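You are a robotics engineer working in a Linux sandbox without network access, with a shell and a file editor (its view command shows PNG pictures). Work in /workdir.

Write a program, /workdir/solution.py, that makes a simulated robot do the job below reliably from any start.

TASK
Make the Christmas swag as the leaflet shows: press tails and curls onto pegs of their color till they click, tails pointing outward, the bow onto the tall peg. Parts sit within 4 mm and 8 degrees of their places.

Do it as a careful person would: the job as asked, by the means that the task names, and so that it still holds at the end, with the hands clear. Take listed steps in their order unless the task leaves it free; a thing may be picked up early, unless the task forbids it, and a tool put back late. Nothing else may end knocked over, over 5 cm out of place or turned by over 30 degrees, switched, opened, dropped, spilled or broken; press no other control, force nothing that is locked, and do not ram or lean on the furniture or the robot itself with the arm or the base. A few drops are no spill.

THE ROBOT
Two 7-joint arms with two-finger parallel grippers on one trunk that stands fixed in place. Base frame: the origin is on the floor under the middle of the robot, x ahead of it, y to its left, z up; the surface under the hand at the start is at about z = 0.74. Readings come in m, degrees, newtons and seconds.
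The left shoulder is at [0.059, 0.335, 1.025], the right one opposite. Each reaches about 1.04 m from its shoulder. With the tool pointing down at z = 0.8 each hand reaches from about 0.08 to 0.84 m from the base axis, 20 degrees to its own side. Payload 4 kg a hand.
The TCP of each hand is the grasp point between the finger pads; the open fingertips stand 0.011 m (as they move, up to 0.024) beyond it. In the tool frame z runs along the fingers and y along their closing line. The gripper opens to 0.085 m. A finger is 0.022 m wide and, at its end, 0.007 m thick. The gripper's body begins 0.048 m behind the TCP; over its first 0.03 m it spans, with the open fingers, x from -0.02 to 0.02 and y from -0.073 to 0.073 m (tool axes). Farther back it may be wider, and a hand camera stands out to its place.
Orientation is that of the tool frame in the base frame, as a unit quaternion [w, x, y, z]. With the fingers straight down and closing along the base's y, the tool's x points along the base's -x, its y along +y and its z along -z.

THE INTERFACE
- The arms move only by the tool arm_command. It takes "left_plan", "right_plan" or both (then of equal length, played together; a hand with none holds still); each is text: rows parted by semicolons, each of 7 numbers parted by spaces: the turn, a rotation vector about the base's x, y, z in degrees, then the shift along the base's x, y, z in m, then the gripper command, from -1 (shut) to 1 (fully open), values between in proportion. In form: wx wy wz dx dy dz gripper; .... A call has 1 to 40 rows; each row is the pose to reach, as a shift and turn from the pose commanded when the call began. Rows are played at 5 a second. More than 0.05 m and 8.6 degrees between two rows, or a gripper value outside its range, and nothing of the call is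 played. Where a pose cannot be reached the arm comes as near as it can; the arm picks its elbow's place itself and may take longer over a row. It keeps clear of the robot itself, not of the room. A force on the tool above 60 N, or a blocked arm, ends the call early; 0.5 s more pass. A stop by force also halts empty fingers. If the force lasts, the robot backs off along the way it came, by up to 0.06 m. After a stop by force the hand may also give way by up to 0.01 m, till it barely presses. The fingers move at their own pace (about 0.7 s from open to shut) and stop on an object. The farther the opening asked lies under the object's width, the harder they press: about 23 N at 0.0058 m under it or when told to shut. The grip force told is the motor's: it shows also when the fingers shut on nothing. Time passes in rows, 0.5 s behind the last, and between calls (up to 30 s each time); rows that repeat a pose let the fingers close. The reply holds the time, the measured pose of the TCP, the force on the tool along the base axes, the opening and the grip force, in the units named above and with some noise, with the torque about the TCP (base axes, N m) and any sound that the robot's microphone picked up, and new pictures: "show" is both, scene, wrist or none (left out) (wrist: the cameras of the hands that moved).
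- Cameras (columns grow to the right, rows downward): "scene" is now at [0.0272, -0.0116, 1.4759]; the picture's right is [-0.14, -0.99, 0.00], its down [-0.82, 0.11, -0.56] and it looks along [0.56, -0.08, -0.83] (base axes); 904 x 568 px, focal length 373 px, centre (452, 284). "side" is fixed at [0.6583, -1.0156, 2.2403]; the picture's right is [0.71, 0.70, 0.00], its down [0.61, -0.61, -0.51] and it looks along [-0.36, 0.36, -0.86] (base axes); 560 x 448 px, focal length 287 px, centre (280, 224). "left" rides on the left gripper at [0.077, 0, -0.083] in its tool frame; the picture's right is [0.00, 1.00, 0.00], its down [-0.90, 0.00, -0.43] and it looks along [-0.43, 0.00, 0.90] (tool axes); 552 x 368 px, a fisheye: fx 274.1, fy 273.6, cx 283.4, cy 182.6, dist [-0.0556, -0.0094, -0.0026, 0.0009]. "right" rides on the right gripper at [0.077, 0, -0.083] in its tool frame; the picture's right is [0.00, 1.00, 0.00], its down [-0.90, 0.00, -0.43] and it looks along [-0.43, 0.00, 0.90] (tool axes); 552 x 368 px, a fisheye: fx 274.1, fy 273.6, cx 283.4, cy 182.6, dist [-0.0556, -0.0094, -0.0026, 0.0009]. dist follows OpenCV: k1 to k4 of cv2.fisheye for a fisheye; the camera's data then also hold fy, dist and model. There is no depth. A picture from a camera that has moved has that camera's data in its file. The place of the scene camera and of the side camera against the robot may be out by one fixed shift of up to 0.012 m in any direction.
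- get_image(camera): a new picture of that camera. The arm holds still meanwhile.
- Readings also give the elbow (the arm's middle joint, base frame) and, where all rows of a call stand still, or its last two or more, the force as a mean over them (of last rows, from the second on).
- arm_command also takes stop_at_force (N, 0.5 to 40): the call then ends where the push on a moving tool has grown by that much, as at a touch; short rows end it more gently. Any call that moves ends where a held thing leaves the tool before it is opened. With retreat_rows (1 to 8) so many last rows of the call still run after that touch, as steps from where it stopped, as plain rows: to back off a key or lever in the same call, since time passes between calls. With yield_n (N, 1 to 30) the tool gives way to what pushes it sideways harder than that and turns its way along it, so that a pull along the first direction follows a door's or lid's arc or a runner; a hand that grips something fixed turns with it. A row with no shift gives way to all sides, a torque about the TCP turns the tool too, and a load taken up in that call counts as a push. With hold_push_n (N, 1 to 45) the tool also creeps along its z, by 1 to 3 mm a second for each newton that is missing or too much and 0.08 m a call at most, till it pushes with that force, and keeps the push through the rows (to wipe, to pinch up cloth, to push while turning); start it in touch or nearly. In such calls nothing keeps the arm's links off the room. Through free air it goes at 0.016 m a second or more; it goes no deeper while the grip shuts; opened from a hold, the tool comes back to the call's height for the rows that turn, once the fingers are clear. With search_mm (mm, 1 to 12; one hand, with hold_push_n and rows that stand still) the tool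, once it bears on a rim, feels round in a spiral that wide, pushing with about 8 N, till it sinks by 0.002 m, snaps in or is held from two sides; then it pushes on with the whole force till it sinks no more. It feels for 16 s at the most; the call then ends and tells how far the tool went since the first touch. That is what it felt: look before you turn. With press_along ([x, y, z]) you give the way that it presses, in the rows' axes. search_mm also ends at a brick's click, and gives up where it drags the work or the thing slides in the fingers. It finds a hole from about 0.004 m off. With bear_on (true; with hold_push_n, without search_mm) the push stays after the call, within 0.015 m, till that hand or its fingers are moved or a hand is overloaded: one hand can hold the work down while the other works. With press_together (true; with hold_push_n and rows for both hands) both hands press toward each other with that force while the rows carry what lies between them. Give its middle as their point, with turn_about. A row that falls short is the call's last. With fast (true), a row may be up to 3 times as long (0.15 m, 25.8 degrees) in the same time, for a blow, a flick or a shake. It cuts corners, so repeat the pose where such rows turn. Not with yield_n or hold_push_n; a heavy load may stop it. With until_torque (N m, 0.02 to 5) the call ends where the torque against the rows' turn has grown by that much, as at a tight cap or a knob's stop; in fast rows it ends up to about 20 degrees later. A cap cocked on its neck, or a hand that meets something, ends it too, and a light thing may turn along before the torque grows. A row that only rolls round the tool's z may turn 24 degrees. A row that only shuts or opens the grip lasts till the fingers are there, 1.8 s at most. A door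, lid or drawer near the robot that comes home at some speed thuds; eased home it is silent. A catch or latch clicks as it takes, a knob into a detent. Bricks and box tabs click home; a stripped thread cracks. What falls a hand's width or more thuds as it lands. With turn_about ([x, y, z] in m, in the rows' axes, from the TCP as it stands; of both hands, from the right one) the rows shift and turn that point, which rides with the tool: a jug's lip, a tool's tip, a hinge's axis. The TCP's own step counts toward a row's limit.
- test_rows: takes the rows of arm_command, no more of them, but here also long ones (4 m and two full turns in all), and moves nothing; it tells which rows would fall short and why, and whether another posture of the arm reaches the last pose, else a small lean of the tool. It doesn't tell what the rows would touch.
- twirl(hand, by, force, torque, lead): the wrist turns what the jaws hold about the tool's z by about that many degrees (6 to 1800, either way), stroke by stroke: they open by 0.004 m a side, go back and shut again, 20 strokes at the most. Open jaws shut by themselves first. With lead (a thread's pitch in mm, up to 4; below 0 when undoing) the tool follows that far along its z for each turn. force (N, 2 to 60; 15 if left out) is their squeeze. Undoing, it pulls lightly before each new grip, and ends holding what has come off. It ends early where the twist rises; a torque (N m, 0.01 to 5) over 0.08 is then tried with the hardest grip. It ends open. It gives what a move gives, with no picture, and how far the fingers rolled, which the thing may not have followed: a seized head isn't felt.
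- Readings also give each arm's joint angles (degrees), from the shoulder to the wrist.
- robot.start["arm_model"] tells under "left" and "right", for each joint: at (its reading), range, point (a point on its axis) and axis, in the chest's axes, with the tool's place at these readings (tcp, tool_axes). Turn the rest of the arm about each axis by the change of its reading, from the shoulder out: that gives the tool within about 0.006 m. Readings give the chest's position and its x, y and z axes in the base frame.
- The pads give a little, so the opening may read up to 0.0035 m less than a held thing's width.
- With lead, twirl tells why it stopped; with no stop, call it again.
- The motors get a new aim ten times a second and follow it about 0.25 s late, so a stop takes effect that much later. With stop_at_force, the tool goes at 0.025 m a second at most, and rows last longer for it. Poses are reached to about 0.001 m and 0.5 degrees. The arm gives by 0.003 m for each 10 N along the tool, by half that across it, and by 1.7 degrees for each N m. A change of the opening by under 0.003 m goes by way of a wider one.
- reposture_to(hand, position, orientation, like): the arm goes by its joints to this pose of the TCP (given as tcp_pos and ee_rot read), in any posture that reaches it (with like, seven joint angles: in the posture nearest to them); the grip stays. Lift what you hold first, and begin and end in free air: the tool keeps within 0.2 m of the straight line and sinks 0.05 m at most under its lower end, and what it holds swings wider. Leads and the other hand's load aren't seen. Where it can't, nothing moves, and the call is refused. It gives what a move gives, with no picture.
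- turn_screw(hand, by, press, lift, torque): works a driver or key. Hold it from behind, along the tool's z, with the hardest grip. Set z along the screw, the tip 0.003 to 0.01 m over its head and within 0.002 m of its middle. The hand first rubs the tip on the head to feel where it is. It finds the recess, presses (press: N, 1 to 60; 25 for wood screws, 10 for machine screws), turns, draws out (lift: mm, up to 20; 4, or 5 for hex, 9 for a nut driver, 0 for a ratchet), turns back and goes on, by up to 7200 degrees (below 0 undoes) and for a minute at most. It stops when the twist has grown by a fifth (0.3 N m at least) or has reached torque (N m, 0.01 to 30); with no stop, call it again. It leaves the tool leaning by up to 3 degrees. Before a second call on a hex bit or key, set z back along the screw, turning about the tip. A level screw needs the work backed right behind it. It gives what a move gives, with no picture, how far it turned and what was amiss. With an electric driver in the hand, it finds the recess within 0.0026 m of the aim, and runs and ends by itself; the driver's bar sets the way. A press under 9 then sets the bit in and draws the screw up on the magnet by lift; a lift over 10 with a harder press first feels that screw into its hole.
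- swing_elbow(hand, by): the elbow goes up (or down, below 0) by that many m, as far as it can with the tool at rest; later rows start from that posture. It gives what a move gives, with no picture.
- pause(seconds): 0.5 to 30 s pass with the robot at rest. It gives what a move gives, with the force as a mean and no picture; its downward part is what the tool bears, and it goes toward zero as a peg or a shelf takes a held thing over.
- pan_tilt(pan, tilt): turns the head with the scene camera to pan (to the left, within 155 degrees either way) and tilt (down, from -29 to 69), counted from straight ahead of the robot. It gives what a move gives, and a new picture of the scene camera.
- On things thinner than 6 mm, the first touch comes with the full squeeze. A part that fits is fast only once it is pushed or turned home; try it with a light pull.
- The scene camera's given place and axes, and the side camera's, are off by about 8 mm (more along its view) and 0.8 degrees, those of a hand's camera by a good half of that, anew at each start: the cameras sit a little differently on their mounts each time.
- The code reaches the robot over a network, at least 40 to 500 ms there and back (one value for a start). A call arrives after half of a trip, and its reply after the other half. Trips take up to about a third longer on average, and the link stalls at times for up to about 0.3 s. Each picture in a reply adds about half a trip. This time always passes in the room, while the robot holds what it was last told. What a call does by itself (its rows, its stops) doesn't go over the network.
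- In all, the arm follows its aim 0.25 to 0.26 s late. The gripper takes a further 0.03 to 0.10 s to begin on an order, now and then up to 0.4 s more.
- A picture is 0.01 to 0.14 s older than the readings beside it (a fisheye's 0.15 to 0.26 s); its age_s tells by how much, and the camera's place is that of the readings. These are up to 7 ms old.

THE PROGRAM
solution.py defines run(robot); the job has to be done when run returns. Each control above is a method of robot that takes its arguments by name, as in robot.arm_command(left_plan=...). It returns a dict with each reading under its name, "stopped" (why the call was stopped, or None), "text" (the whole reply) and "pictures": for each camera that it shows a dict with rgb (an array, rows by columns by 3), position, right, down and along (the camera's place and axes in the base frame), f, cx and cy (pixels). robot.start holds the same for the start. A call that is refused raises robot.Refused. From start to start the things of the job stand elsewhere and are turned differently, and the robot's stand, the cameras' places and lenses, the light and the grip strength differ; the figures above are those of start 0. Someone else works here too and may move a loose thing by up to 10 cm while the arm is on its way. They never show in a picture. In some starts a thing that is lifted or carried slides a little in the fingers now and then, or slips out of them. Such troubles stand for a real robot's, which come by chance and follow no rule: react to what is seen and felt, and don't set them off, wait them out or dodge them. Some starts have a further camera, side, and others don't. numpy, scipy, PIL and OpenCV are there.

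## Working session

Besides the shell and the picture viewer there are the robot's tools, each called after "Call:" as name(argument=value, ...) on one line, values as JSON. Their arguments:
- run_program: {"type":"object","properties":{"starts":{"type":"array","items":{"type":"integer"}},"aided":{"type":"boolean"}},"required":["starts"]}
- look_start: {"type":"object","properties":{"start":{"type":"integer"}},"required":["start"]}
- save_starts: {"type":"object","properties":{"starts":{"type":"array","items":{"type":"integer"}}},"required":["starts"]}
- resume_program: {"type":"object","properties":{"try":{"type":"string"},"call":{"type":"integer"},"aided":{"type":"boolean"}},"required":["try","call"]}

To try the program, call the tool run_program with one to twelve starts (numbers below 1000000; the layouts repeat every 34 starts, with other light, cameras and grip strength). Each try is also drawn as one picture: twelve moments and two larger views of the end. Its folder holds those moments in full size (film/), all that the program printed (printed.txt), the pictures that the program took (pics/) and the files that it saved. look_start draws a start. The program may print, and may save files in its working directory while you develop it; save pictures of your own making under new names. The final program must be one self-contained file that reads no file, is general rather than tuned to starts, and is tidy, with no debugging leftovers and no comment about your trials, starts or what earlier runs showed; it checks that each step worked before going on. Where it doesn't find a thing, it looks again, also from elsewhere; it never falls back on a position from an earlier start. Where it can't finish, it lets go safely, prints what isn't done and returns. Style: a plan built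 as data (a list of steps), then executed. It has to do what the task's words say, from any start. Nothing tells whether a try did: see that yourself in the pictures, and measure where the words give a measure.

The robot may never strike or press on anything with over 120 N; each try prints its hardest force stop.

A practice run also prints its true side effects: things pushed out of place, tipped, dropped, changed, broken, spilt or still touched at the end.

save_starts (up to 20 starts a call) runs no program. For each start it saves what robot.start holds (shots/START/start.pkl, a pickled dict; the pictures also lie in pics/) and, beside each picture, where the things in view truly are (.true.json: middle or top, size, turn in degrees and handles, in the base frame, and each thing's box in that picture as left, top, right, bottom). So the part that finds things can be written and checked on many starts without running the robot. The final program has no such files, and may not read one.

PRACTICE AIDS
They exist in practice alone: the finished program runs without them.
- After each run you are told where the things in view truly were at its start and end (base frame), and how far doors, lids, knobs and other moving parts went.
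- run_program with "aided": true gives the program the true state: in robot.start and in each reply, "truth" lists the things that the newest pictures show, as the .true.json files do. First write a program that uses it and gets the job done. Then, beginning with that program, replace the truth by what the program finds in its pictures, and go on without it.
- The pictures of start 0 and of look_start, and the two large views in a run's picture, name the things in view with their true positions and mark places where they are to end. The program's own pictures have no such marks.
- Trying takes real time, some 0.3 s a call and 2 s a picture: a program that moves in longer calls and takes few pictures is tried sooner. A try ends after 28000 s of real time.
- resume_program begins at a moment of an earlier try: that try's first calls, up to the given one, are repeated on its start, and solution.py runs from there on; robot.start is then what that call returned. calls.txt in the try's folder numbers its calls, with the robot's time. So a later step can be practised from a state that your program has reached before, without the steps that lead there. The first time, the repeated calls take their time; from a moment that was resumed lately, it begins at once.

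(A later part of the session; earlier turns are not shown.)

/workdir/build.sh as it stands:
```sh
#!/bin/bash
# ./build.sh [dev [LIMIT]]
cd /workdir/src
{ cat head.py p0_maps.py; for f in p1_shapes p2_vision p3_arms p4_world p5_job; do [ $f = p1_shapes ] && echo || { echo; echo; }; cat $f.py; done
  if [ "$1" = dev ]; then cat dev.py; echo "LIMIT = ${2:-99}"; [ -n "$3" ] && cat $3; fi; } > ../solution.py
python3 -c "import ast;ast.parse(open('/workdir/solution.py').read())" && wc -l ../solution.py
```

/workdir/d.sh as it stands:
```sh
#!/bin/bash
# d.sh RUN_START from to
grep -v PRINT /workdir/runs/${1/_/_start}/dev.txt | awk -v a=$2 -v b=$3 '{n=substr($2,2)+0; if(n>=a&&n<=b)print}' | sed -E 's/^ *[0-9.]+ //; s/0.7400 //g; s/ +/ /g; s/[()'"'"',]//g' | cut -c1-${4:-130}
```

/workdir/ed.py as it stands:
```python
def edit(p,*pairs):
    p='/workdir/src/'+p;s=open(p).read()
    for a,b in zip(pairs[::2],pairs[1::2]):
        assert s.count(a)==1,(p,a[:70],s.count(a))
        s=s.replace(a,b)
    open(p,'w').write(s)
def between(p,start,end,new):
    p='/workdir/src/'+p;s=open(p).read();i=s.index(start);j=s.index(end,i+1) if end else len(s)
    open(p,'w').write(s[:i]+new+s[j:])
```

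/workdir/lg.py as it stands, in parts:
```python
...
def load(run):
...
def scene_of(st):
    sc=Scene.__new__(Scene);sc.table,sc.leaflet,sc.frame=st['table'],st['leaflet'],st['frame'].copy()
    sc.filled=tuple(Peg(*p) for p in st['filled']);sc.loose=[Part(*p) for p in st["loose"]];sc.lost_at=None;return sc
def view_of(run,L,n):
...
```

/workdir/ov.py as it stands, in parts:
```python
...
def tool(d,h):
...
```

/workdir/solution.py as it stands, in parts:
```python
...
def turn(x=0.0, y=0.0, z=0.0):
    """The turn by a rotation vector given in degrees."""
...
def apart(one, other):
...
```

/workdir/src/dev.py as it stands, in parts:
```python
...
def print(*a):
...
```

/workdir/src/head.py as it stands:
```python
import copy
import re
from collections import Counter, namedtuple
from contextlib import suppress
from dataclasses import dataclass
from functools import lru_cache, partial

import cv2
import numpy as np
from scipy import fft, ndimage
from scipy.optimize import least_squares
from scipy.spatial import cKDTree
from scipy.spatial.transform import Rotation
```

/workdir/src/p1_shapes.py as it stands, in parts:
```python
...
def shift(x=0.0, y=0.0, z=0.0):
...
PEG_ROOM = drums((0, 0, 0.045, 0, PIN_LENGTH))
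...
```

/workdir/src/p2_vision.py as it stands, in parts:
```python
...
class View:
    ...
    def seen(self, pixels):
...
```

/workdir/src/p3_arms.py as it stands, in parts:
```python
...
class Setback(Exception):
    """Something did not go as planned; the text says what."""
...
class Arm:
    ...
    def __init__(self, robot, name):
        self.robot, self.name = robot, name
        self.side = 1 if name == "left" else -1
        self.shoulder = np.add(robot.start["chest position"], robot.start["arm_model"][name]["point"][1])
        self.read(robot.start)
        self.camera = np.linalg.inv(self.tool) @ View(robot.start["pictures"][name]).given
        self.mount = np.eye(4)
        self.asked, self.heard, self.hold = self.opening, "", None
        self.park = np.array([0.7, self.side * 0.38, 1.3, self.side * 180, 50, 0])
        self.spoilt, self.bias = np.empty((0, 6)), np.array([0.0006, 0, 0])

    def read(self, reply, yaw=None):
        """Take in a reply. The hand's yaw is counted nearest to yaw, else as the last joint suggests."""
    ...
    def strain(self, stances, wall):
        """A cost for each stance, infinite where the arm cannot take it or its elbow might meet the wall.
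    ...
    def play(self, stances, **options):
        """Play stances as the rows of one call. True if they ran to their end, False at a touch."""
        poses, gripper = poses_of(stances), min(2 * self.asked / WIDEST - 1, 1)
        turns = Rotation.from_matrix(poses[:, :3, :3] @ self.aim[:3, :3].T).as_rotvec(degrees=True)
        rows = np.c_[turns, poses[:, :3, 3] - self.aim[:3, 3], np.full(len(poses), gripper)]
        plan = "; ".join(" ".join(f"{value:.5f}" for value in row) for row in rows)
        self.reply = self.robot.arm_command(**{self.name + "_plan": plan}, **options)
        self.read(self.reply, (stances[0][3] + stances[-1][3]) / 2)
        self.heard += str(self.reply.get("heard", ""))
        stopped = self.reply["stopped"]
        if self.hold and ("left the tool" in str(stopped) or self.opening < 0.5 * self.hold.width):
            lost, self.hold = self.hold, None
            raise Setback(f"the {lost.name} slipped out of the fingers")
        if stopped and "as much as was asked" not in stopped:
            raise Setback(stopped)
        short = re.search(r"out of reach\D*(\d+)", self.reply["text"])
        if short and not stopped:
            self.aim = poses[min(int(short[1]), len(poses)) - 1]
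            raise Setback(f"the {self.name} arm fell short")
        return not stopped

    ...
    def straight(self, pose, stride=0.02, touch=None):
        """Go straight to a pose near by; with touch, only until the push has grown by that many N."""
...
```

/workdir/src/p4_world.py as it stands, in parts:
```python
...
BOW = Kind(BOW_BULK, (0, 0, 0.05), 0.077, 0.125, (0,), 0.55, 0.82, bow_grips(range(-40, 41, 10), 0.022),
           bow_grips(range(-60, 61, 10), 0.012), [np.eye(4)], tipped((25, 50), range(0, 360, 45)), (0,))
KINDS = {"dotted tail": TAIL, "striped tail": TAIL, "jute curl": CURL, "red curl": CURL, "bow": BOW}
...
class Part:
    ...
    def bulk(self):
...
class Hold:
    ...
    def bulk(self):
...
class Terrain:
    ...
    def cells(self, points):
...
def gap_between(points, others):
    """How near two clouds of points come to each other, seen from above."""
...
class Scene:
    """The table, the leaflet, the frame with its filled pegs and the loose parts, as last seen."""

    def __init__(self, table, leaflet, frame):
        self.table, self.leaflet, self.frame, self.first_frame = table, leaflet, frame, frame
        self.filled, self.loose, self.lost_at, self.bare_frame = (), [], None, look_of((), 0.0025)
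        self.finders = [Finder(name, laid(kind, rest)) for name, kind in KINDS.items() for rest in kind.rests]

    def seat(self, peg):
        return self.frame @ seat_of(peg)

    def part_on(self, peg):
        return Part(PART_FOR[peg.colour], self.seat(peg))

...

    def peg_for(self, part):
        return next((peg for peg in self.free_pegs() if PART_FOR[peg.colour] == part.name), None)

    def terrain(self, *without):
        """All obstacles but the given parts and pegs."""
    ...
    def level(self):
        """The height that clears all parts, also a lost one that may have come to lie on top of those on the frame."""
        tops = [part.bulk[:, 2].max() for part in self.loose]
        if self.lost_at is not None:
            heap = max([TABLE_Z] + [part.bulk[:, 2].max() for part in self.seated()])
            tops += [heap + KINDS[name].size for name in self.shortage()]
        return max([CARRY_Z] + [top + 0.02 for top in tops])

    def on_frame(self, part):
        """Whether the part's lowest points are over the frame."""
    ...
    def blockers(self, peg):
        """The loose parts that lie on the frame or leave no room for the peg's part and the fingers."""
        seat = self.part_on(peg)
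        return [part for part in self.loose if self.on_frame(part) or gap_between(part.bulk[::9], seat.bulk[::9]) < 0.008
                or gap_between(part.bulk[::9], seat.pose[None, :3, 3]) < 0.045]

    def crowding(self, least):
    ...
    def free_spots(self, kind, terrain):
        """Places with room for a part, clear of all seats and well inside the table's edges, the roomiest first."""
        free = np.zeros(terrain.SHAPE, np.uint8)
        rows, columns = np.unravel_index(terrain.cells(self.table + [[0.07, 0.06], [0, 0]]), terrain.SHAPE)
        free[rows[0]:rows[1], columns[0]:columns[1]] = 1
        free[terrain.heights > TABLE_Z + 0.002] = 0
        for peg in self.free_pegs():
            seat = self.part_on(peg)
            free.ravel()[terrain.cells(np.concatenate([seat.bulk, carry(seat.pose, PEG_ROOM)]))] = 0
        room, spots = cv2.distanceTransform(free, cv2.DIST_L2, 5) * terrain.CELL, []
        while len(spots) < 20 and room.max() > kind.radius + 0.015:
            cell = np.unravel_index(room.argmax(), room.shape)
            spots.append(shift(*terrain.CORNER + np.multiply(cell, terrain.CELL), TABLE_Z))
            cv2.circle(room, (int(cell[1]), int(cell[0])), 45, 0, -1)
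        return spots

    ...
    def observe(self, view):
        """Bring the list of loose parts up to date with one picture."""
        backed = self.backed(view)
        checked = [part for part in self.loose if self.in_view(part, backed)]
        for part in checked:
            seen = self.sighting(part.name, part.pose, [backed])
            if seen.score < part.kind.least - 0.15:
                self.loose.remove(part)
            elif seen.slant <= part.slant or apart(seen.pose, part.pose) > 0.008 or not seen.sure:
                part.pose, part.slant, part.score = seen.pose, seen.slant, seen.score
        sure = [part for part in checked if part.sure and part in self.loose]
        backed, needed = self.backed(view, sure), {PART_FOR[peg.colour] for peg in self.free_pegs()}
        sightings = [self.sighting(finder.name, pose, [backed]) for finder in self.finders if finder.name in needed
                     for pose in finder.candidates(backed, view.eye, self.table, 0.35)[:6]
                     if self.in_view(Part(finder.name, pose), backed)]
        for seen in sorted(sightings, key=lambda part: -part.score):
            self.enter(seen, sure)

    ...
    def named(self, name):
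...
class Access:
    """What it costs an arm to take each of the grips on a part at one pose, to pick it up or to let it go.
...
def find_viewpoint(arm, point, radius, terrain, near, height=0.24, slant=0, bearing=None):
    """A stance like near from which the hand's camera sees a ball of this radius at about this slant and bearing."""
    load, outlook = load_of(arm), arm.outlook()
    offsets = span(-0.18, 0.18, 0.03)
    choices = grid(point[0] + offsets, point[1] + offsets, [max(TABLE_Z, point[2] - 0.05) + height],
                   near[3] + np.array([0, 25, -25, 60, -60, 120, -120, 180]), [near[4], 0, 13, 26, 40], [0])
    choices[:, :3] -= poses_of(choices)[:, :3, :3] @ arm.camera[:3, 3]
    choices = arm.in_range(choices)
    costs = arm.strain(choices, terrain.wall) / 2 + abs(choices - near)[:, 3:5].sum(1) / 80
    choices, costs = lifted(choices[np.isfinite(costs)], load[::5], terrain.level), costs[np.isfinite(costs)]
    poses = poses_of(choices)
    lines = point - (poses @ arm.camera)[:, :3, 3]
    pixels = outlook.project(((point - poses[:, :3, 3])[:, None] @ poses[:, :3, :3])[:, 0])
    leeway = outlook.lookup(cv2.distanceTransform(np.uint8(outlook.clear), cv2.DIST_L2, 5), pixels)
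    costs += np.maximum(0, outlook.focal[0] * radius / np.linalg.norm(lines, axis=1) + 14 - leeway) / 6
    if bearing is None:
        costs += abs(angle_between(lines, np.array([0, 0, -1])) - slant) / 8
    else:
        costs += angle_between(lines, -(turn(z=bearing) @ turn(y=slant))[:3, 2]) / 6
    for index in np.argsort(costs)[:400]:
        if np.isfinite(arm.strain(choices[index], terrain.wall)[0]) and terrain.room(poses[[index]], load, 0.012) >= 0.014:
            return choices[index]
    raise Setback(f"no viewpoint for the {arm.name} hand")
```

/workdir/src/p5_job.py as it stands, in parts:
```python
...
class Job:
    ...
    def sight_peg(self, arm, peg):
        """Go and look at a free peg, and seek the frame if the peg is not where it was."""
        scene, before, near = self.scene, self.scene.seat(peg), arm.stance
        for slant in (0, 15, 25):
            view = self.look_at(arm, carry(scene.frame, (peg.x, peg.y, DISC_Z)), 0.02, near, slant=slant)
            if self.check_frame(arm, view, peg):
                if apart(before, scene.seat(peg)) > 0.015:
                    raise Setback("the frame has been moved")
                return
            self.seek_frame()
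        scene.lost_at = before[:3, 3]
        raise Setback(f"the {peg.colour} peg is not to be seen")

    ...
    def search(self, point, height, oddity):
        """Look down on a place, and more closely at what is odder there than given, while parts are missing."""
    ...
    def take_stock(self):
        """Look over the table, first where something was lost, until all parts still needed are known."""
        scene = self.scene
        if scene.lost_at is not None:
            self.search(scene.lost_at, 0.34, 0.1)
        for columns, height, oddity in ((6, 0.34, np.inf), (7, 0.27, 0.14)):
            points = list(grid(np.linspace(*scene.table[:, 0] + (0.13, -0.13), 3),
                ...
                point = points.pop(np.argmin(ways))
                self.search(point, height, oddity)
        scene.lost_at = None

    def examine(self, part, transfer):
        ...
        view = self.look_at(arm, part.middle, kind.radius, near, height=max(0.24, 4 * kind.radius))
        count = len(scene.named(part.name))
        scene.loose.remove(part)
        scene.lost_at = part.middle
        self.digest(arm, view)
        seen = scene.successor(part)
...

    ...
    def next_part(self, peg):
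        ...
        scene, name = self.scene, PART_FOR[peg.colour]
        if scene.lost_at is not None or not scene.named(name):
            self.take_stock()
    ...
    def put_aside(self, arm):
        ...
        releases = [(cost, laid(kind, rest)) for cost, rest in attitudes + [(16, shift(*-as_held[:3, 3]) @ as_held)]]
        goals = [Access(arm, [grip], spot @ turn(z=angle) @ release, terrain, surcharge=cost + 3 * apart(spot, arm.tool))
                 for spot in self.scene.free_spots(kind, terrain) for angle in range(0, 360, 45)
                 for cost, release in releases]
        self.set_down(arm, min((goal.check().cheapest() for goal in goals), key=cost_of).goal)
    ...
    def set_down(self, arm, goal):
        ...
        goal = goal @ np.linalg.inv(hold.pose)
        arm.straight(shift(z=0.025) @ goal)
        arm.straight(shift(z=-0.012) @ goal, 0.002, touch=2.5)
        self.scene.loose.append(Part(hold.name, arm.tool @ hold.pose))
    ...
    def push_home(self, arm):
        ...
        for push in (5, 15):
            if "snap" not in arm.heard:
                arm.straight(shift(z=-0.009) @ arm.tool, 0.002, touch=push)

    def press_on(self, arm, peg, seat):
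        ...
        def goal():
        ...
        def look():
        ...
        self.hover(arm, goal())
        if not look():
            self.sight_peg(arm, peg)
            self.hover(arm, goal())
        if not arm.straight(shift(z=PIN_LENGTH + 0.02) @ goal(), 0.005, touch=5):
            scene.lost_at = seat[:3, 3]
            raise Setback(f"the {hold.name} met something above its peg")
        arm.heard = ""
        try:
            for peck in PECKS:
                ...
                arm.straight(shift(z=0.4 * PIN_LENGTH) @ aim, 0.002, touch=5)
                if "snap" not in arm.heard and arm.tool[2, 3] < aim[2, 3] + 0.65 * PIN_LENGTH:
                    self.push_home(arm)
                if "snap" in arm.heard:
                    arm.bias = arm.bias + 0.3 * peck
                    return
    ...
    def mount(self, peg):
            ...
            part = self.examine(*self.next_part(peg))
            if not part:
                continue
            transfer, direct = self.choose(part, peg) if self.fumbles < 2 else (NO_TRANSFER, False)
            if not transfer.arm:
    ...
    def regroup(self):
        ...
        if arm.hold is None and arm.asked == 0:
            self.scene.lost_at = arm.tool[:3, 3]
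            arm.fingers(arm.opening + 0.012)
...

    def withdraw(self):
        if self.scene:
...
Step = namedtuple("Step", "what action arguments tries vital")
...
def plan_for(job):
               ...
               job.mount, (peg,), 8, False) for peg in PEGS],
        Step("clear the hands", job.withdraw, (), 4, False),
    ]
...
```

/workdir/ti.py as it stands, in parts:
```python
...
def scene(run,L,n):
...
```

```bash
cd /workdir && cat src/p2_vision.py
```

```text
# ---------------------------------------------------------------- pictures

def hand_boxes(opening):
    """The hand as boxes in tool axes: (x from, x to, y from, y to, z from, z to)."""
    pad, tip = opening / 2, 0.024 - 0.013 * (opening / 0.085) ** 2
    finger = [(0.011, pad, pad + 0.007, tip - 0.018, tip),
              (0.011, pad, pad + 0.011, tip - 0.031, tip - 0.018),
              (0.014, pad, pad + 0.016, tip - 0.040, tip - 0.031),
              (0.014, pad, pad + 0.024, tip - 0.050, tip - 0.040),
              (0.019, 0.6 * pad + 0.0035, pad + 0.032, -0.05, tip - 0.050),
              (0.020, 0, max(pad + 0.032, 0.06), -0.09, -0.05)]
    boxes = [(-x, x, side * y0, side * y1, z0, z1) for x, y0, y1, z0, z1 in finger for side in (1, -1)]
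    return boxes + [(-0.034, 0.034, -0.04, 0.04, -0.095, -0.075)]


WRIST_BOXES = [(0.055, 0.1, -0.016, 0.016, -0.125, -0.078), (-0.06, 0.06, -0.03, 0.03, -0.145, -0.105),
               (0.03, 0.072, -0.047, 0.047, -0.185, -0.14), (-0.042, 0.042, -0.042, 0.042, -0.36, -0.09)]


def box_points(box, step):
    axes = [span(box[k], box[k + 1], step) for k in (0, 2, 4)]
    return np.concatenate([grid(*(a[[0, -1]] if k == face else a for k, a in enumerate(axes)))
                           for face in range(3)])


def features(rgb):
    """Brightness and two colour contrasts, all zero on the bare table."""
    level = np.maximum(rgb.mean(-1), 0) + 0.12
    return np.stack([0.35 * np.log(level / 1.12), 0.7 * (rgb[..., 0] - rgb[..., 1]) / level,
                     0.7 * (rgb[..., 1] - rgb[..., 2]) / level], -1)


class View:
    """One picture with its camera. A hand's view also has the tool's pose and the hand, as clouds of points."""

    def __init__(self, picture):
        self.given = np.eye(4)
        self.given[:3] = np.transpose([picture[key] for key in ("right", "down", "along", "position")])
        self.pose = self.given
        self.focal = np.array([picture["f"], picture.get("fy", picture["f"])])
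        self.centre = np.array([picture["cx"], picture["cy"]])
        self.lens = picture["dist"] if picture.get("model") == "fisheye" else None
        self.tool, self.hidden = None, []
        self.raw = np.float32(picture["rgb"])

    @property
    def eye(self):
        return self.pose[:3, 3]

    def mask(self):
        """Mark the pixels that neither the lens's rim nor the hidden clouds of points cover."""
        clear = np.ones(self.raw.shape[:2], np.uint8)
        if self.lens is not None:
            rows, columns = np.indices(clear.shape)
            clear[np.hypot(columns - self.centre[0], rows - self.centre[1]) > 0.95 * self.focal[0]] = 0
        for points in self.hidden:
            cv2.fillConvexPoly(clear, cv2.convexHull(np.int32(np.round(self.project(points)))), 0)
        self.clear = np.float32(cv2.erode(clear, np.ones((5, 5), np.uint8), borderValue=0))
        self.blurred = {}

    def mounted(self, mount, table):
        """Apply the correction of the camera's mount, mask the hand and balance on the table's white."""
        self.pose = self.given @ mount
        self.mask()
        top = grid(span(*table[:, 0], 0.006), span(*table[:, 1], 0.006), [TABLE_Z])
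        pixels = self.project(top)
        colours = self.lookup(self.raw, pixels[self.seen(pixels)])
        if len(colours) < 100:
            colours = self.raw.reshape(-1, 3)
        paleness = colours.min(1)
        self.rgb = self.raw / np.float32(np.median(colours[paleness >= np.percentile(paleness, 70)], 0) + 1)
        self.backdrop = np.ones_like(self.rgb)
        return self

    def raster(self, points, cell, corner, size):
        """For each cell of a raster over the picture, the foremost point near it and how many cells away that is."""
        cells = np.int32(np.round((self.project(points) - corner) / cell))
        order = np.argsort(-np.linalg.norm(points - self.eye, axis=1))
        order = order[((cells[order] >= 0) & (cells[order] < size)).all(1)]
        front = np.full(size, -1)
        front[tuple(cells[order].T)] = order
        gap, nearest = ndimage.distance_transform_edt(front < 0, return_indices=True)
        return front[tuple(nearest)], gap

    def against(self, look, table):
        """The same view, in which only that counts which is over the table and differs from the known look."""
        cell = max(1.0, 0.0035 * self.focal[0] / max(self.eye[2] - TABLE_Z - 0.05, 0.08))
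        size = np.int32(np.divide(self.raw.shape[1::-1], cell)) + 2
        front, gap = self.raster(look[:, :3], cell, 0, size)
        rays = self.rays(cell * np.stack(np.indices(size), -1))
        ground = self.eye[:2] + rays[..., :2] * (self.eye[2] - TABLE_Z) / np.maximum(-rays[..., 2:], 1e-3)
        known = np.dstack([np.where(ndimage.binary_closing(gap == 0)[..., None], look[front, 3:], 1.0),
                           ((ground > table[0] + 0.006) & (ground < table[1] - 0.006)).all(-1)])
        known = cv2.warpAffine(np.float32(known).swapaxes(0, 1), cell * np.eye(2, 3), self.raw.shape[1::-1])
        view = copy.copy(self)
        view.backdrop, view.blurred = np.where(known[..., 3:] > 0.99, known[..., :3], self.rgb), {}
        return view

    def without(self, clouds):
        """The same view with these clouds of points masked as well."""
        view = copy.copy(self)
        view.hidden = self.hidden + clouds
        view.mask()
        return view

    def bent(self, angle):
        k, square = self.lens, angle * angle
        return 1 + square * (k[0] + square * (k[1] + square * (k[2] + square * k[3])))

    def project(self, points, pose=None):
        pose = self.pose if pose is None else pose
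        x, y, z = pose[:3, :3].T @ np.reshape(points, (-1, 3)).T - (pose[:3, 3] @ pose[:3, :3])[:, None]
        if self.lens is None:
            scale = 1 / np.maximum(z, 1e-3)
        else:
            radius = np.sqrt(x * x + y * y) + 1e-9
            angle = np.minimum(np.arctan2(radius, z), 1.4)
            scale = angle * self.bent(angle) / radius
        pixels = [across * scale * focal + centre for across, focal, centre in zip((x, y), self.focal, self.centre)]
        return np.stack(pixels, -1).reshape(*np.shape(points)[:-1], 2)

    def rays(self, pixels):
        flat = (pixels - self.centre) / self.focal
        reach = np.hypot(flat[..., 0], flat[..., 1]) + 1e-9
        angle = np.arctan(reach)
        if self.lens is not None:
            for _ in range(8):
                angle = reach / self.bent(np.minimum(angle, 1.4))
        local = np.concatenate([flat * (np.sin(angle) / reach)[..., None], np.cos(angle)[..., None]], -1)
        return local @ self.pose[:3, :3].T

    @staticmethod
    def lookup(image, pixels):
        flat = np.float32(pixels).reshape(-1, 2)
        padded = np.resize(flat, (len(flat) // 512 + 1, 512, 2))
        values = cv2.remap(image, padded, None, cv2.INTER_LINEAR)
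        return values.reshape(-1, *image.shape[2:])[:len(flat)].reshape(*pixels.shape[:-1], *image.shape[2:])

    def seen(self, pixels):
        return self.lookup(self.clear, pixels) > 0.99

    def slant(self, points):
        """How far from straight down the camera looks at these points, in degrees."""
        away = points - self.eye
        return np.degrees(np.arctan2(np.hypot(away[..., 0], away[..., 1]), -away[..., 2]))

    def feature_image(self, blur):
        """The picture's features less the backdrop's, after a blur (in pixels) that takes nothing from the hand."""
        blur = max(0.5, round(blur * 2) / 2)
        if blur not in self.blurred:
            share = cv2.GaussianBlur(self.clear, (0, 0), blur)[..., None] + 1e-3
            shown, known = (features(cv2.GaussianBlur(image * self.clear[..., None], (0, 0), blur) / share)
                            for image in (self.rgb, self.backdrop))
            self.blurred[blur] = shown - known
        return self.blurred[blur]


# ---------------------------------------------------------------- matching looks to pictures

def standardised(samples):
    samples = samples - np.einsum("npc->nc", samples)[:, None] / samples.shape[1]
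    return samples / (np.sqrt(np.einsum("npc,npc->n", samples, samples) / samples[0].size)[:, None, None] + 1e-6)


class Template:
    """How a thing at a pose should appear in one view, kept as points that ride with the thing."""

    def __init__(self, name, pose, view, blur, margin=None):
        grain = 0.0007 if blur < 0.001 else 0.0013 if blur < 0.003 else 0.0025
        look = look_of(name, grain)
        points = carry(pose, look[:, :3])
        depth = np.linalg.norm(points - view.eye, axis=1)
        pixels_per_m = view.focal[0] / np.median(depth)
        cell = max(1.0, 1.4 * grain * pixels_per_m)
        self.view, self.blur = view, blur * pixels_per_m
        margin = (0.002 + 2 * blur if margin is None else margin) * pixels_per_m / cell
        pixels = view.project(points).clip(-100, np.add(view.raw.shape[1::-1], 100))
        corner = pixels.min(0) - (margin + 3) * cell
        size = np.int32((pixels.max(0) - corner) / cell + margin) + 4
        front, gap = view.raster(points, cell, corner, size)
        behind = view.lookup(view.backdrop, (corner + cell * np.stack(np.indices(size), -1))
                             .clip(0, np.subtract(view.raw.shape[1::-1], 1)))
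        before = np.where(ndimage.binary_closing(gap == 0)[..., None], look[front, 3:], behind)
        shown, known = (features(cv2.GaussianBlur(np.float32(image), (0, 0), np.hypot(self.blur, 0.7) / cell))
                        for image in (before, behind))
        kept = np.argwhere(gap <= margin)
        kept = kept[::1 + len(kept) // (3000 if blur < 0.0015 else 1000)]
        rays = view.rays(kept * cell + corner)
        self.points = carry(np.linalg.inv(pose), view.eye + rays * depth[front[tuple(kept.T)], None])
        self.expected = (shown - known)[tuple(kept.T)]

    def as_seen(self, pose):
        """Expect from now on just what the picture shows of the thing at this pose."""
        found, seen = self.observed(carry(pose, self.points))
        self.points, self.expected = self.points[seen], found[seen]
        return self

    def observed(self, points):
        pixels = self.view.project(points)
        return self.view.lookup(self.view.feature_image(self.blur), pixels), self.view.seen(pixels)

    def scores(self, poses):
        """How well picture and template agree at each pose (1 at best), and the share that is in sight."""
        found, seen = self.observed(carry_each(poses, self.points))
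        weight = seen[..., None] / (seen.sum(1)[:, None, None] + 1e-6)
        found_mean, own_mean = (weight * found).sum(1), (weight * self.expected).sum(1)
        found, own = found - found_mean[:, None], self.expected - own_mean[:, None]
        spread = (weight * (found ** 2 + own ** 2)).sum((1, 2)) + 0.5 * ((found_mean - own_mean) ** 2).sum(1)
        return 2 * (weight * found * own).sum((1, 2)) / (spread + 1e-6), seen.mean(1)

    def misfits(self, poses):
        """For each pose, the differences between picture and template where the first pose leaves it in sight."""
        used = self.observed(carry(poses[0], self.points))[1]
        if used.sum() < 30:
            return np.empty((len(poses), 0, 3))
        pixels = self.view.project(carry_each(poses, self.points[used]))
        found = self.view.lookup(self.view.feature_image(self.blur), pixels)
        return standardised(found) - standardised(self.expected[None, used])


def on_table(pose):
    """The ways in which a thing can move on the table: x and y in mm, the turn in degrees."""
    place = shift(*pose[:3, 3])
    return lambda v: shift(v[0] / 1000, v[1] / 1000) @ place @ turn(z=v[2]) @ np.linalg.inv(place) @ pose


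def in_space(pose):
    """All the ways in which a thing can move: shifts in mm, and turns in degrees about a point inside it."""
    place = shift(*carry(pose, (0.01, 0, 0.035)))
    return lambda v: shift(*v[:3] / 1000) @ place @ turn(*v[3:]) @ np.linalg.inv(place) @ pose


def in_fingers(pose):
    """The ways in which a thing can slide between the pads: along the tool's x and z in mm, tilt and turn."""
    return lambda v: shift(v[0] / 1000, 0, v[1] / 1000) @ turn(y=v[2]) @ pose @ turn(z=v[3])


def align(templates, moved, stiffness, rounds=8):
    """The values for which the pose moved(values) makes the templates fit their pictures best.

    The stiffness holds each value to zero where the pictures say little about it.
    """
    values, probes = np.zeros(len(stiffness)), 0.5 * np.eye(len(stiffness))
    for _ in range(rounds):
        poses = np.array([moved(trial) for trial in [values, *(values + probes), *(values - probes)]])
        error, *others = np.concatenate([template.misfits(poses) for template in templates], 1)
        weight = 1 / np.sqrt(1 + (error ** 2).sum(1, keepdims=True) / 2)
        slopes = (np.subtract(others[:len(values)], others[len(values):]) * weight).reshape(len(values), -1)
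        step = -np.linalg.solve(slopes @ slopes.T + np.diag(stiffness),
                                slopes @ (error * weight).ravel() + stiffness * values)
        values = values + np.clip(1.3 * step, -5, 5)
        if abs(step).max() < 0.1:
            break
    return values


def settle(name, pose, views, blurs, margin=None, free=False):
    """Refine a thing's pose, on the table or free in space, coarse to fine. Returns pose, score and share in sight."""
    for blur in blurs:
        templates = [Template(name, pose, view, blur, margin) for view in views]
        moved = in_space(pose) if free else on_table(pose)
        pose = moved(align(templates, moved, [0.05] * (6 if free else 3)))
    scores, shares = np.transpose([np.ravel(t.scores(pose[None])) for t in templates])
    return pose, scores @ shares / (shares.sum() + 1e-6), shares.max()


def locate_peg(view, name, expected):
    """Where this view shows the foot of a peg that is expected at about that pose, or None."""
    pose = expected
    for blur in (0.002, 0.0007):
        template = Template(name, pose, view, blur, margin=0.0)
        pose = shift(*align([template], lambda v: shift(*v / 1000) @ pose, [0.05] * 2) / 1000) @ pose
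    return pose[:3, 3] if template.scores(pose[None])[0][0] > 0.5 and apart(pose, expected) < 0.012 else None


class Finder:
    """Searches a top view made from a picture for one look, at all places and headings."""

    def __init__(self, name, rest, cell=0.004, size=128, headings=range(0, 360, 10)):
        self.name, self.rest, self.cell, self.size, self.headings = name, rest, cell, size, list(headings)
        look = placed(look_of(name, 0.0013), rest)
        look = look[np.argsort(look[:, 2])]
        above = np.ones((2 * size, 2 * size, 3), np.float32)
        above[tuple(np.int32(2 * look[:, :2] / cell + size + 0.5).T)] = look[:, 3:]
        own = features(cv2.GaussianBlur(above, (0, 0), 1.7))
        own = np.dstack([own, ndimage.binary_dilation(above.min(2) < 0.95, iterations=4)]).astype(np.float32)
        turned = []
        for angle in self.headings:
            warp = cv2.getRotationMatrix2D((size, size), angle, 0.5) - [[0, 0, size // 2], [0, 0, size // 2]]
            layers = cv2.warpAffine(own, warp, (size, size))
            turned.append(np.dstack([layers, (layers[..., :3] ** 2).sum(-1)]))
        self.spectra = np.conj(fft.rfft2(np.fft.ifftshift(turned, (1, 2)), axes=(1, 2)))
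        self.energy, self.height = turned[0][..., 4].sum(), TABLE_Z + np.median(look[:, 2])

    def candidates(self, view, middle, table, least):
        """The poses round middle at which the match over the table peaks above least, best first."""
        offsets = (np.arange(self.size) - self.size // 2) * self.cell
        places = grid(middle[0] + offsets, middle[1] + offsets, [self.height]).reshape(self.size, self.size, 3)
        pixels = view.project(places)
        beyond = view.eye + (places - view.eye) * (TABLE_Z - view.eye[2]) / (self.height - view.eye[2])
        seen = view.seen(pixels)
        inside = seen & ((beyond[..., :2] > table[0]) & (beyond[..., :2] < table[1])).all(-1)
        found = view.lookup(view.feature_image(0.9 * self.cell * view.focal[0] / (view.eye[2] - self.height)), pixels)
        light = ndimage.grey_closing(found[..., 0][nearest_of(inside)], size=int(0.1 / self.cell))
        found[..., 0] -= np.maximum(ndimage.uniform_filter(light, 9), -0.25)
        found *= inside[..., None]
        layers = np.dstack([found, (found ** 2).sum(-1), inside | ~seen])
        spectrum = fft.rfft2(np.float32(layers), axes=(0, 1)) * self.spectra
        energy = 0.9 * fft.irfft2(spectrum[..., 4]) + 0.1 * self.energy
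        score = 2 * fft.irfft2(spectrum[..., :3].sum(-1)) / (fft.irfft2(spectrum[..., 3]) + energy)
        best = score.max(0)
        peaks = np.argwhere((best == ndimage.maximum_filter(best, 9)) & (best > least))
        return [shift(*places[i, j, :2], TABLE_Z) @ turn(z=self.headings[score[:, i, j].argmax()]) @ self.rest
                for i, j in sorted(peaks, key=lambda peak: -best[tuple(peak)])]


def find_table(views, fronts, rights):
    """The table's corners, from the steps in brightness at its front and right edges."""
    def best_edge(places, along, axes):
        points = grid(places, along, [TABLE_Z])[:, axes].reshape(len(places), len(along), 3)
        inward = np.array([0.006, 0, 0])[axes]
        steps = 0
        for view in views:
            light = np.log(view.raw.mean(-1) + 10)
            inner, outer = view.project(points + inward), view.project(points - inward)
            step = np.clip(view.lookup(light, inner) - view.lookup(light, outer), 0, 0.7)
            steps = steps + (step * (view.seen(inner) & view.seen(outer))).sum(1)
        return places[ndimage.gaussian_filter1d(steps, 3).argmax()]

    front = best_edge(span(*fronts, 0.002), span(rights[0], rights[1] + 1, 0.004), [0, 1, 2])
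    right = best_edge(span(*rights, 0.002), span(front, front + TABLE_SIZE[0], 0.004), [1, 0, 2])
    return np.array([front, right]) + [[0, 0], TABLE_SIZE]


def find_leaflet(view, table):
    """The leaflet stands at the back of the table and faces the robot. Returns its pose and score."""
    x, y = table[1, 0] - 0.23, table[:, 1].mean()
    template = Template("leaflet", shift(x, y, TABLE_Z), view, 0.012, margin=0.0)
    poses = np.array([shift(x + dx, y + dy, TABLE_Z) @ turn(z=angle) for dx, dy, angle in
                      grid(span(-0.075, 0.075, 0.015), span(-0.21, 0.21, 0.015), span(-12, 12, 6))])
    best = np.concatenate([template.scores(some)[0] for some in np.array_split(poses, 10)]).argmax()
    return settle("leaflet", poses[best], [view], (0.008, 0.004), margin=0.0)[:2]


def find_frame(view, filled, table):
    """The pose and score of the frame, with the parts that it bears."""
    finder = Finder(filled, np.eye(4), cell=0.008, size=144, headings=range(0, 360, 6))
    poses = finder.candidates(view, table.mean(0), table, 0.1)[:2]
    fits = [settle(filled, pose @ turn(z=flip), [view], (0.008, 0.004))[:2] for pose in poses for flip in (0, 180)]
    return max(fits, key=lambda fit: fit[1], default=(None, 0))


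def fit_mount(sights, frame):
    """The camera's mount and the frame's pose that best explain sights: (view, point of the frame, pixel)."""
    moved = on_table(frame)

    def misfit(values):
        mount, pose = shift(*values[:3] / 1000) @ turn(*values[3:6]), moved(values[6:])
        return np.concatenate([view.project(carry(pose, point), view.given @ mount) - pixel
                               for view, point, pixel in sights])

    fit = least_squares(misfit, np.zeros(9), loss="soft_l1", f_scale=0.5)
    return shift(*fit.x[:3] / 1000) @ turn(*fit.x[3:6]), moved(fit.x[6:]), np.sqrt(np.mean(fit.fun ** 2))
```

```bash
cd /workdir && python3 - <<'E'
from ed import *
edit('p4_world.py',
'''    """The table, the leaflet, the frame with its filled pegs and the loose parts, as last seen."""
''','''    """The table, the leaflet, the frame with its filled pegs and the loose parts, as last seen.

    Doubts are the places that need another look, since a part went missing or something was felt there.
    """
''',
'''self.filled, self.loose, self.lost_at, self.bare_frame = (), [], None, look_of''','''self.filled, self.loose, self.doubts, self.bare_frame = (), [], [], look_of''',
'''        if self.lost_at is not None:
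''','''        if self.doubts:
''',
'''        """Places with room for a part, clear of all seats and well inside the table's edges, the roomiest first."""''',
'''        """Places with room for a part, clear of seats, doubts and the table's edges, the roomiest first."""''',
'''        room, spots = cv2.distanceTransform(free''','''        for place in self.doubts:
            free.ravel()[terrain.cells(place + PEG_ROOM)] = 0
        room, spots = cv2.distanceTransform(free''',
'''                self.loose.remove(part)
''','''                self.lose(part)
''',
'''    def peg_for(self, part):''','''    def lose(self, part):
        self.loose.remove(part)
        self.doubts.append(part.middle)

    def peg_for(self, part):''')
edit('p5_job.py',
'''        scene.lost_at = before[:3, 3]''','''        scene.doubts.append(before[:3, 3])''',
'''        """Look over the table, first where something was lost, until all parts still needed are known."""''',
'''        """Look at the places in doubt, and then over the table until all parts still needed are known."""''',
'''        if scene.lost_at is not None:
            self.search(scene.lost_at, 0.34, 0.1)
''','''        for place in scene.doubts[-3:]:
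            self.search(place, 0.34, 0.1)
''',
'''                self.search(point, height, oddity)
        scene.lost_at = None
''','''                self.search(point, height, oddity)
        scene.doubts.clear()
''',
'''        count = len(scene.named(part.name))
        scene.loose.remove(part)
        scene.lost_at = part.middle
''','''        count, doubt = len(scene.named(part.name)), len(scene.doubts)
        scene.lose(part)
''',
'''            scene.lost_at = None
''','''            del scene.doubts[doubt]
''',
'''        if scene.lost_at is not None or not scene.named(name):''','''        if scene.doubts or not scene.named(name):''',
'''            scene.lost_at = part.middle
            self.let_go''','''            scene.doubts.append(part.middle)
            self.let_go''',
'''            scene.lost_at = seat[:3, 3]
            raise''','''            scene.doubts.append(seat[:3, 3])
            raise''',
'''        scene.lost_at = seat[:3, 3]
        raise''','''        scene.doubts.append(seat[:3, 3])
        raise''',
'''            self.scene.lost_at = arm.tool[:3, 3]''','''            self.scene.doubts.append(arm.tool[:3, 3])''',
'''        arm.straight(shift(z=0.025) @ goal)
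''','''        if not arm.straight(shift(z=0.025) @ goal, 0.005, touch=5):
            self.scene.doubts.append(goal[:3, 3])
            raise Setback(f"the {hold.name} met something above the table")
''',
'''        if not look():
            self.sight_peg(arm, peg)''','''        found = look()
        # The bow hides the frame from the hand's camera, so it goes where the frame was seen last.
        if found is False or found is None and KINDS[hold.name] is not BOW:
            self.sight_peg(arm, peg)''',
'''            if not part:
                continue
''','''            if scene.doubts:
                self.take_stock()
            if part not in (scene.blockers(peg) or scene.loose):
                continue
''')
E
sed -i 's/sc.lost_at=None/sc.doubts=[]/' lg.py; grep -n lost_at *.py src/*.py ex/*.py | grep -v '^solution' | cut -c1-120; awk 'length>120{print FILENAME": "FNR": "length}' src/p*.py src/head.py; ./d.sh 021_35 205 222; ./d.sh 021_49 408 445
```

```text
t14.py:8:    job.scene=sc=Scene.__new__(Scene);sc.table,sc.leaflet,sc.frame,ls=S[s];sc.leaflet=sc.leaflet if ls>0.44 els
t33.py:4:    job,L,run=job_at(nm,n);sc=job.scene;sc.filled=tuple(PEGS[:18]);sc.loose=[];sc.lost_at=np.zeros(3);T=sc.terr
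t35.py:9:        sc=scene(run,L,ks[-1]);sc.lost_at=None;views=[view_of(run,L,k)[0] for k in ks];names=[x for x in KINDS 
src/p4_world.py: 321: 121
src/p4_world.py: 632: 123
src/p5_job.py: 333: 121
#210 SNAP 3 touches 1
#210 STEP press a dotted tail onto the green peg at +0.105 -0.059
#211 !! arm_command None None [left hand out of reach approached as far as the arm can: row 2 row 2: joint 6 at its end 1 is at th
#211 SETBACK the left arm fell short
#410 choose l jut0.7632 0.6016 y-164.1 t0 s0.77 c1.2 tw [174. 130.] ln 15.0 15.0 
#415 SETBACK the fingers did not close on the jute curl as they should
#419 stock 9 short {}
#432 identify [jut] [0.404 0.778] None lv0.85
#432 gone
#434 stock 8 short {}
#438 !! arm_command None None [left hand out of reach approached as far as the arm can: row 2 row 2: joint 4 at its end 1 is at th
#438 SETBACK the left arm fell short
#441 stock 8 short {}
```

```bash
cd /workdir && ./d.sh 021_49 400 470; python3 - <<'E'
import pickle,numpy as np
for s,a,b in ((49,408,445),(35,208,216)):
  L=pickle.load(open('runs/021_start%d/log.pkl'%s,'rb'))
  for e in L:
    if a<=e['n']<=b:
        print(e['n'],e.get('tags')[-2:],e['left_tcp_pos'],e['left_grip_width'],[int(x) for x in e['left_joint angles']],(e.get('stopped') or '')[:30], [np.round(p[1][:2,3],3).tolist()+[round(p[3],2)] for p in e['state']['loose'] if p[0].startswith('jute')] if 'state' in e and s==49 else '')
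E
grep -m2 "table\|scene" runs/021_start49/dev.txt; grep " table \[" runs/021_start49/dev.txt
```

```text
#401 frame True 0.4915 0.0663 y-89.4 t0 0.0002 0.0007 -0.0009 y0.0 t0
#407 SNAP 11 touches 1
#407 STEP press a jute curl onto the tan peg at +0.162 +0.000
#410 choose l jut0.7632 0.6016 y-164.1 t0 s0.77 c1.2 tw [174. 130.] ln 15.0 15.0 
#415 SETBACK the fingers did not close on the jute curl as they should
#419 stock 9 short {}
#432 identify [jut] [0.404 0.778] None lv0.85
#432 gone
#434 stock 8 short {}
#438 !! arm_command None None [left hand out of reach approached as far as the arm can: row 2 row 2: joint 4 at its end 1 is at th
#438 SETBACK the left arm fell short
#441 stock 8 short {}
#451 identify [jut] [0.835 0.633] jut0.8739 0.6545 0.7660 y-151.6 t90 s0.85 lv0.93
#451 choose l jut0.8739 0.6545 0.7660 y-151.6 t90 s0.85 c13.7 tw [189. 135.] ln 30.0 -60.0 STAGE 0.5020 0.5300 y135.0 t0
#459 weight -0.02
#459 held w0.0509 -0.0012 0.0000 -0.0008 y0.2 t1
#467 set down 
#470 choose l jut0.5009 0.5313 y115.8 t0 s0.87 c0.2 tw [107. 151.] ln -0.0 -0.0 
408 ('look_at', 'travel') [0.5981, 0.2941, 0.8866] 0.0581 [27, 39, 35, 87, -20, 55, -32]  
409 ('look_at', 'travel') [0.688, 0.5803, 0.8907] 0.0581 [-14, 60, 24, 38, -20, 84, 14]  
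410 ('look_at', 'picture') [0.6881, 0.5799, 0.891] 0.0581 [-14, 60, 24, 38, -20, 84, 14]  [[0.764, 0.602, np.float64(0.83)], [0.404, 0.778, np.float64(0.58)], [0.637, 0.774, np.float64(0.58)]]
411 ('pick_up', 'travel') [0.7646, 0.6027, 0.8786] 0.0659 [-15, 61, 22, 39, -23, 67, 14]  
412 ('mount', 'pick_up') [0.7625, 0.6015, 0.8482] 0.0659 [-15, 62, 21, 43, -23, 62, 15]  
413 ('pick_up', 'picture') [0.7624, 0.6016, 0.8487] 0.0659 [-15, 62, 21, 43, -23, 62, 15]  [[0.404, 0.778, np.float64(0.58)], [0.637, 0.774, np.float64(0.58)], [0.763, 0.602, np.float64(0.77)]]
414 ('mount', 'pick_up') [0.7638, 0.6014, 0.8066] 0.0659 [-14, 64, 22, 45, -26, 58, 17]  
415 ('mount', 'pick_up') [0.7638, 0.6014, 0.8077] 0.0002 [-14, 64, 22, 45, -26, 58, 17]  
416 ('regroup',) [0.7638, 0.6014, 0.8077] 0.0122 [-14, 64, 22, 45, -26, 58, 17]  
417 ('regroup', 'rise') [0.7651, 0.603, 0.8793] 0.0122 [-15, 61, 23, 39, -24, 67, 15]  
418 ('look_at', 'travel') [0.6804, 0.5808, 0.9826] 0.0122 [-11, 44, 25, 56, -20, 70, 12]  
419 ('look_at', 'picture') [0.6807, 0.5807, 0.9825] 0.0122 [-11, 44, 25, 55, -20, 70, 12]  [[0.404, 0.778, np.float64(0.58)], [0.637, 0.774, np.float64(0.58)], [0.763, 0.602, np.float64(0.77)]]
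420 ('look_at', 'travel') [0.3867, 0.7014, 0.9058] 0.0122 [-27, 34, 34, 91, -22, 59, 20]  
421 ('look_at', 'travel') [0.3573, 0.7186, 0.8958] 0.0122 [-30, 35, 34, 92, -22, 59, 21]  
422 ('look_at', 'picture') [0.3576, 0.7183, 0.8958] 0.0122 [-30, 35, 35, 92, -22, 59, 21]  [[0.404, 0.778, np.float64(0.58)], [0.874, 0.654, np.float64(0.88)]]
423 ('look_at', 'travel') [0.3393, 0.7339, 0.9118] 0.0122 [-31, 26, 34, 104, -25, 42, 26]  
424 ('look_at', 'picture') [0.3394, 0.7339, 0.9118] 0.0122 [-31, 26, 34, 104, -25, 42, 26]  [[0.874, 0.654, np.float64(0.88)]]
425 ('look_at', 'travel') [0.4177, 0.7184, 0.8984] 0.0122 [-27, 39, 34, 83, -23, 64, 13]  
426 ('look_at', 'picture') [0.4175, 0.7184, 0.8985] 0.0122 [-27, 39, 34, 83, -23, 64, 13]  [[0.874, 0.654, np.float64(0.88)]]
427 ('look_at', 'travel') [0.3451, 0.7052, 0.8979] 0.0122 [-21, 37, 50, 95, -32, 63, -30]  
428 ('look_at', 'travel') [0.3426, 0.707, 0.8967] 0.0122 [-21, 37, 51, 95, -32, 62, -30]  
429 ('look_at', 'picture') [0.3426, 0.7069, 0.8964] 0.0122 [-21, 37, 51, 95, -32, 62, -30]  [[0.874, 0.654, np.float64(0.88)]]
430 ('look_at', 'travel') [0.4325, 0.6729, 0.8829] 0.0122 [-17, 31, 34, 103, -25, 38, 12]  
431 ('look_at', 'travel') [0.4303, 0.6726, 0.8813] 0.0122 [-17, 31, 34, 104, -25, 37, 12]  
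432 ('look_at', 'picture') [0.4298, 0.6728, 0.8813] 0.0122 [-17, 31, 34, 104, -25, 37, 12]  [[0.874, 0.654, np.float64(0.88)]]
433 ('look_at', 'travel') [0.3714, 0.7032, 0.981] 0.0122 [-21, 21, 39, 99, -18, 52, 14]  
434 ('look_at', 'picture') [0.3714, 0.7031, 0.9805] 0.0122 [-21, 21, 39, 99, -18, 52, 14]  [[0.874, 0.654, np.float64(0.88)]]
435 ('look_at', 'travel') [0.7041, 0.6305, 0.9014] 0.0122 [-15, 54, 26, 50, -23, 66, 9]  
436 ('look_at', 'travel') [0.781, 0.6114, 0.8812] 0.0122 [-17, 68, 24, 22, -24, 78, 5]  
437 ('look_at', 'picture') [0.7811, 0.6111, 0.8818] 0.0122 [-17, 68, 24, 22, -24, 78, 5]  [[0.874, 0.654, np.float64(0.88)]]
438 ('look_at', 'travel') [0.7811, 0.6082, 0.9447] 0.0122 [-20, 71, 26, 2, -26, 93, 0]  
439 ('regroup', 'rise') [0.7814, 0.6069, 0.9433] 0.0122 [-19, 68, 26, 10, -26, 88, 2]  
440 ('look_at', 'travel') [0.7048, 0.6533, 0.9778] 0.0122 [-16, 55, 31, 34, -22, 81, -12]  
441 ('look_at', 'picture') [0.7049, 0.6534, 0.9776] 0.0122 [-16, 55, 31, 34, -22, 81, -12]  []
442 ('look_at', 'travel') [0.7812, 0.6118, 0.8814] 0.0122 [-17, 67, 24, 23, -23, 77, 5]  
443 ('look_at', 'picture') [0.7811, 0.6119, 0.8822] 0.0122 [-17, 67, 24, 23, -23, 77, 5]  [[0.873, 0.656, np.float64(0.88)]]
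444 ('look_at', 'travel') [0.751, 0.6108, 0.9545] 0.0122 [-12, 61, 46, 28, -42, 84, 12]  
445 ('look_at', 'picture') [0.7513, 0.6111, 0.9538] 0.0122 [-12, 61, 46, 28, -42, 84, 12]  []
208 ('press_on', 'push_home') [0.5248, -0.0625, 0.7852] 0.0155 [31, 79, -14, 19, 0, 103, 147]  
209 ('press_on', 'let_go') [0.5249, -0.0626, 0.7841] 0.0225 [31, 80, -14, 17, 0, 105, 147]  
210 ('press_on', 'let_go') [0.5236, -0.0625, 0.8187] 0.0225 [32, 77, -14, 16, 0, 108, 146]  
211 ('look_at', 'travel') [0.5226, -0.0633, 0.8765] 0.0225 [33, 76, -14, 8, 0, 117, 145]  
212 ('regroup', 'rise') [0.522, -0.0637, 0.8764] 0.0225 [32, 75, -14, 11, 0, 115, 145]  
213 ('look_at', 'travel') [0.4871, 0.0341, 0.8841] 0.0225 [12, 41, -14, 84, -15, 59, 106]  
214 ('look_at', 'travel') [0.4451, 0.1388, 0.8841] 0.0225 [19, 20, 1, 120, -27, 26, 60]  
215 ('look_at', 'travel') [0.4064, 0.2477, 0.888] 0.0225 [60, 15, 49, 131, -11, 24, -18]  
216 ('look_at', 'travel') [0.3754, 0.3329, 0.8893] 0.0225 [64, 23, 69, 128, -16, 38, -53]  
  23.5 #6 STEP find the table, the leaflet and the frame
  24.7 #7 scene [ 0.28  -0.556  0.98   0.834] (0.4947 0.0665 0.7400 y-88.9 t0)
 111.2 #45 table [ 0.278      -0.56091803  0.978       0.82908197] leaflet (0.7848 0.1849 0.7400 y-0.1 t0)
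```

```bash
cd /workdir && python3 - <<'E'
from ed import *
s=open('src/head.py').read()
open('src/head.py','w').write('''"""Makes the Christmas swag: presses the tails, the curls and the bow onto the frame's pegs in the leaflet's order.

The things are found by matching coloured models of them to the pictures. Each part is looked at closely, gripped so
that the arm can also hold it as it is to sit, and pressed onto its peg until it clicks. A part that cannot be taken
there at once, or has fallen, is first put upright on a free spot. The steps are listed in plan_for, at the end.
"""
'''+s)
edit('p4_world.py',
'''        return [part for part in self.loose if self.on_frame(part) or gap_between(part.bulk[::9], seat.bulk[::9]) < 0.008
                or''','''        return [part for part in self.loose
                if self.on_frame(part) or gap_between(part.bulk[::9], seat.bulk[::9]) < 0.008
                or''',
'''        if np.isfinite(arm.strain(choices[index], terrain.wall)[0]) and terrain.room(poses[[index]], load, 0.012) >= 0.014:
''','''        if (np.isfinite(arm.strain(choices[index], terrain.wall)[0])
                and terrain.room(poses[[index]], load, 0.012)[0] >= 0.014):
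''')
edit('p3_arms.py',
'''        self.asked, self.heard, self.hold = self.opening, "", None
''','''        self.asked, self.hold, self.clicked, self.popped = self.opening, None, False, False
''',
'''        self.heard += str(self.reply.get("heard", ""))
        stopped = self.reply["stopped"]
''','''        heard, stopped = str(self.reply.get("heard")), self.reply["stopped"]
        self.clicked |= "snap" in heard
        self.popped |= "pop" in heard
''')
edit('p5_job.py',
'''        goals = [Access(arm, [grip], spot @ turn(z=angle) @ release, terrain, surcharge=cost + 3 * apart(spot, arm.tool))
''','''        goals = [Access(arm, [grip], spot @ turn(z=angle) @ release, terrain,
                        surcharge=cost + 3 * apart(spot, arm.tool))
''',
'''            if "snap" not in arm.heard:
                arm.straight(shift(z=-0.009)''','''            if not arm.clicked:
                arm.straight(shift(z=-0.009)''',
'''        arm.heard = ""
''','''        arm.clicked = False
''',
'''if "snap" not in arm.heard and''','''if not arm.clicked and''',
'''                if "snap" in arm.heard:
                    arm.bias''','''                if arm.clicked:
                    arm.bias''',
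'''            if "snap" in arm.heard:
                scene.fill''','''            if arm.clicked:
                scene.fill''',
'''    def withdraw(self):''','''    def check_holds(self):
        if any(arm.popped for arm in self.arms):
            raise Setback("a part was heard to pop off its peg")

    def withdraw(self):''',
'''        Step("clear the hands"''','''        Step("make sure that the parts have stayed on", job.check_holds, (), 1, False),
        Step("clear the hands"''')
E
grep -n "heard" src/p*.py; sed -i 's/sc.lost_at=None/sc.doubts=[]/; s/sc.lost_at=np.zeros(3)/sc.doubts=[np.zeros(3)]/' t14.py t33.py t35.py; ./build.sh; awk 'length>120' solution.py; python3 -m pyflakes solution.py 2>&1 | head; sed -n 15,30p solution.py | cut -c1-130; grep -n '"""$\|_MAP' solution.py | sed -n 1,14p | cut -c1-140
```

```text
src/p3_arms.py:135:        heard, stopped = str(self.reply.get("heard")), self.reply["stopped"]
src/p3_arms.py:136:        self.clicked |= "snap" in heard
src/p3_arms.py:137:        self.popped |= "pop" in heard
src/p5_job.py:483:            raise Setback("a part was heard to pop off its peg")
2208 ../solution.py
python3.13: No module named pyflakes
import numpy as np
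from scipy import fft, ndimage
from scipy.optimize import least_squares
from scipy.spatial import cKDTree
from scipy.spatial.transform import Rotation

DOTTED_MAP = """
....................................................
.......................r....r.......................
......................ggrrrggg......................
.....................gggggggrgg.....................
....................gggrrggrrrgg....................
...................gggrrgggrrrggg...................
..................ggggrrggggrrrggg..................
.................grrgrrggggggrrgrrgg................
................rrrrggggggggggggrrrr................
6:"""
21:DOTTED_MAP = """
60:"""
62:STRIPED_MAP = """
101:"""
103:BOW_MAP = """
156:"""
158:LEAFLET_MAP = """
189:"""
237:    """The turn by a rotation vector given in degrees."""
286:    """Points on the surface of revolution through the (radius, height) pairs of profile."""
312:    """Turn a letter map into flat points about its middle, with their colours."""
335:    """A round foot and four banded rolls that lean outward, two of them a little higher."""
351:    """Capitals in the bow's map are the upper loops; the lower ones run on beneath them."""
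```

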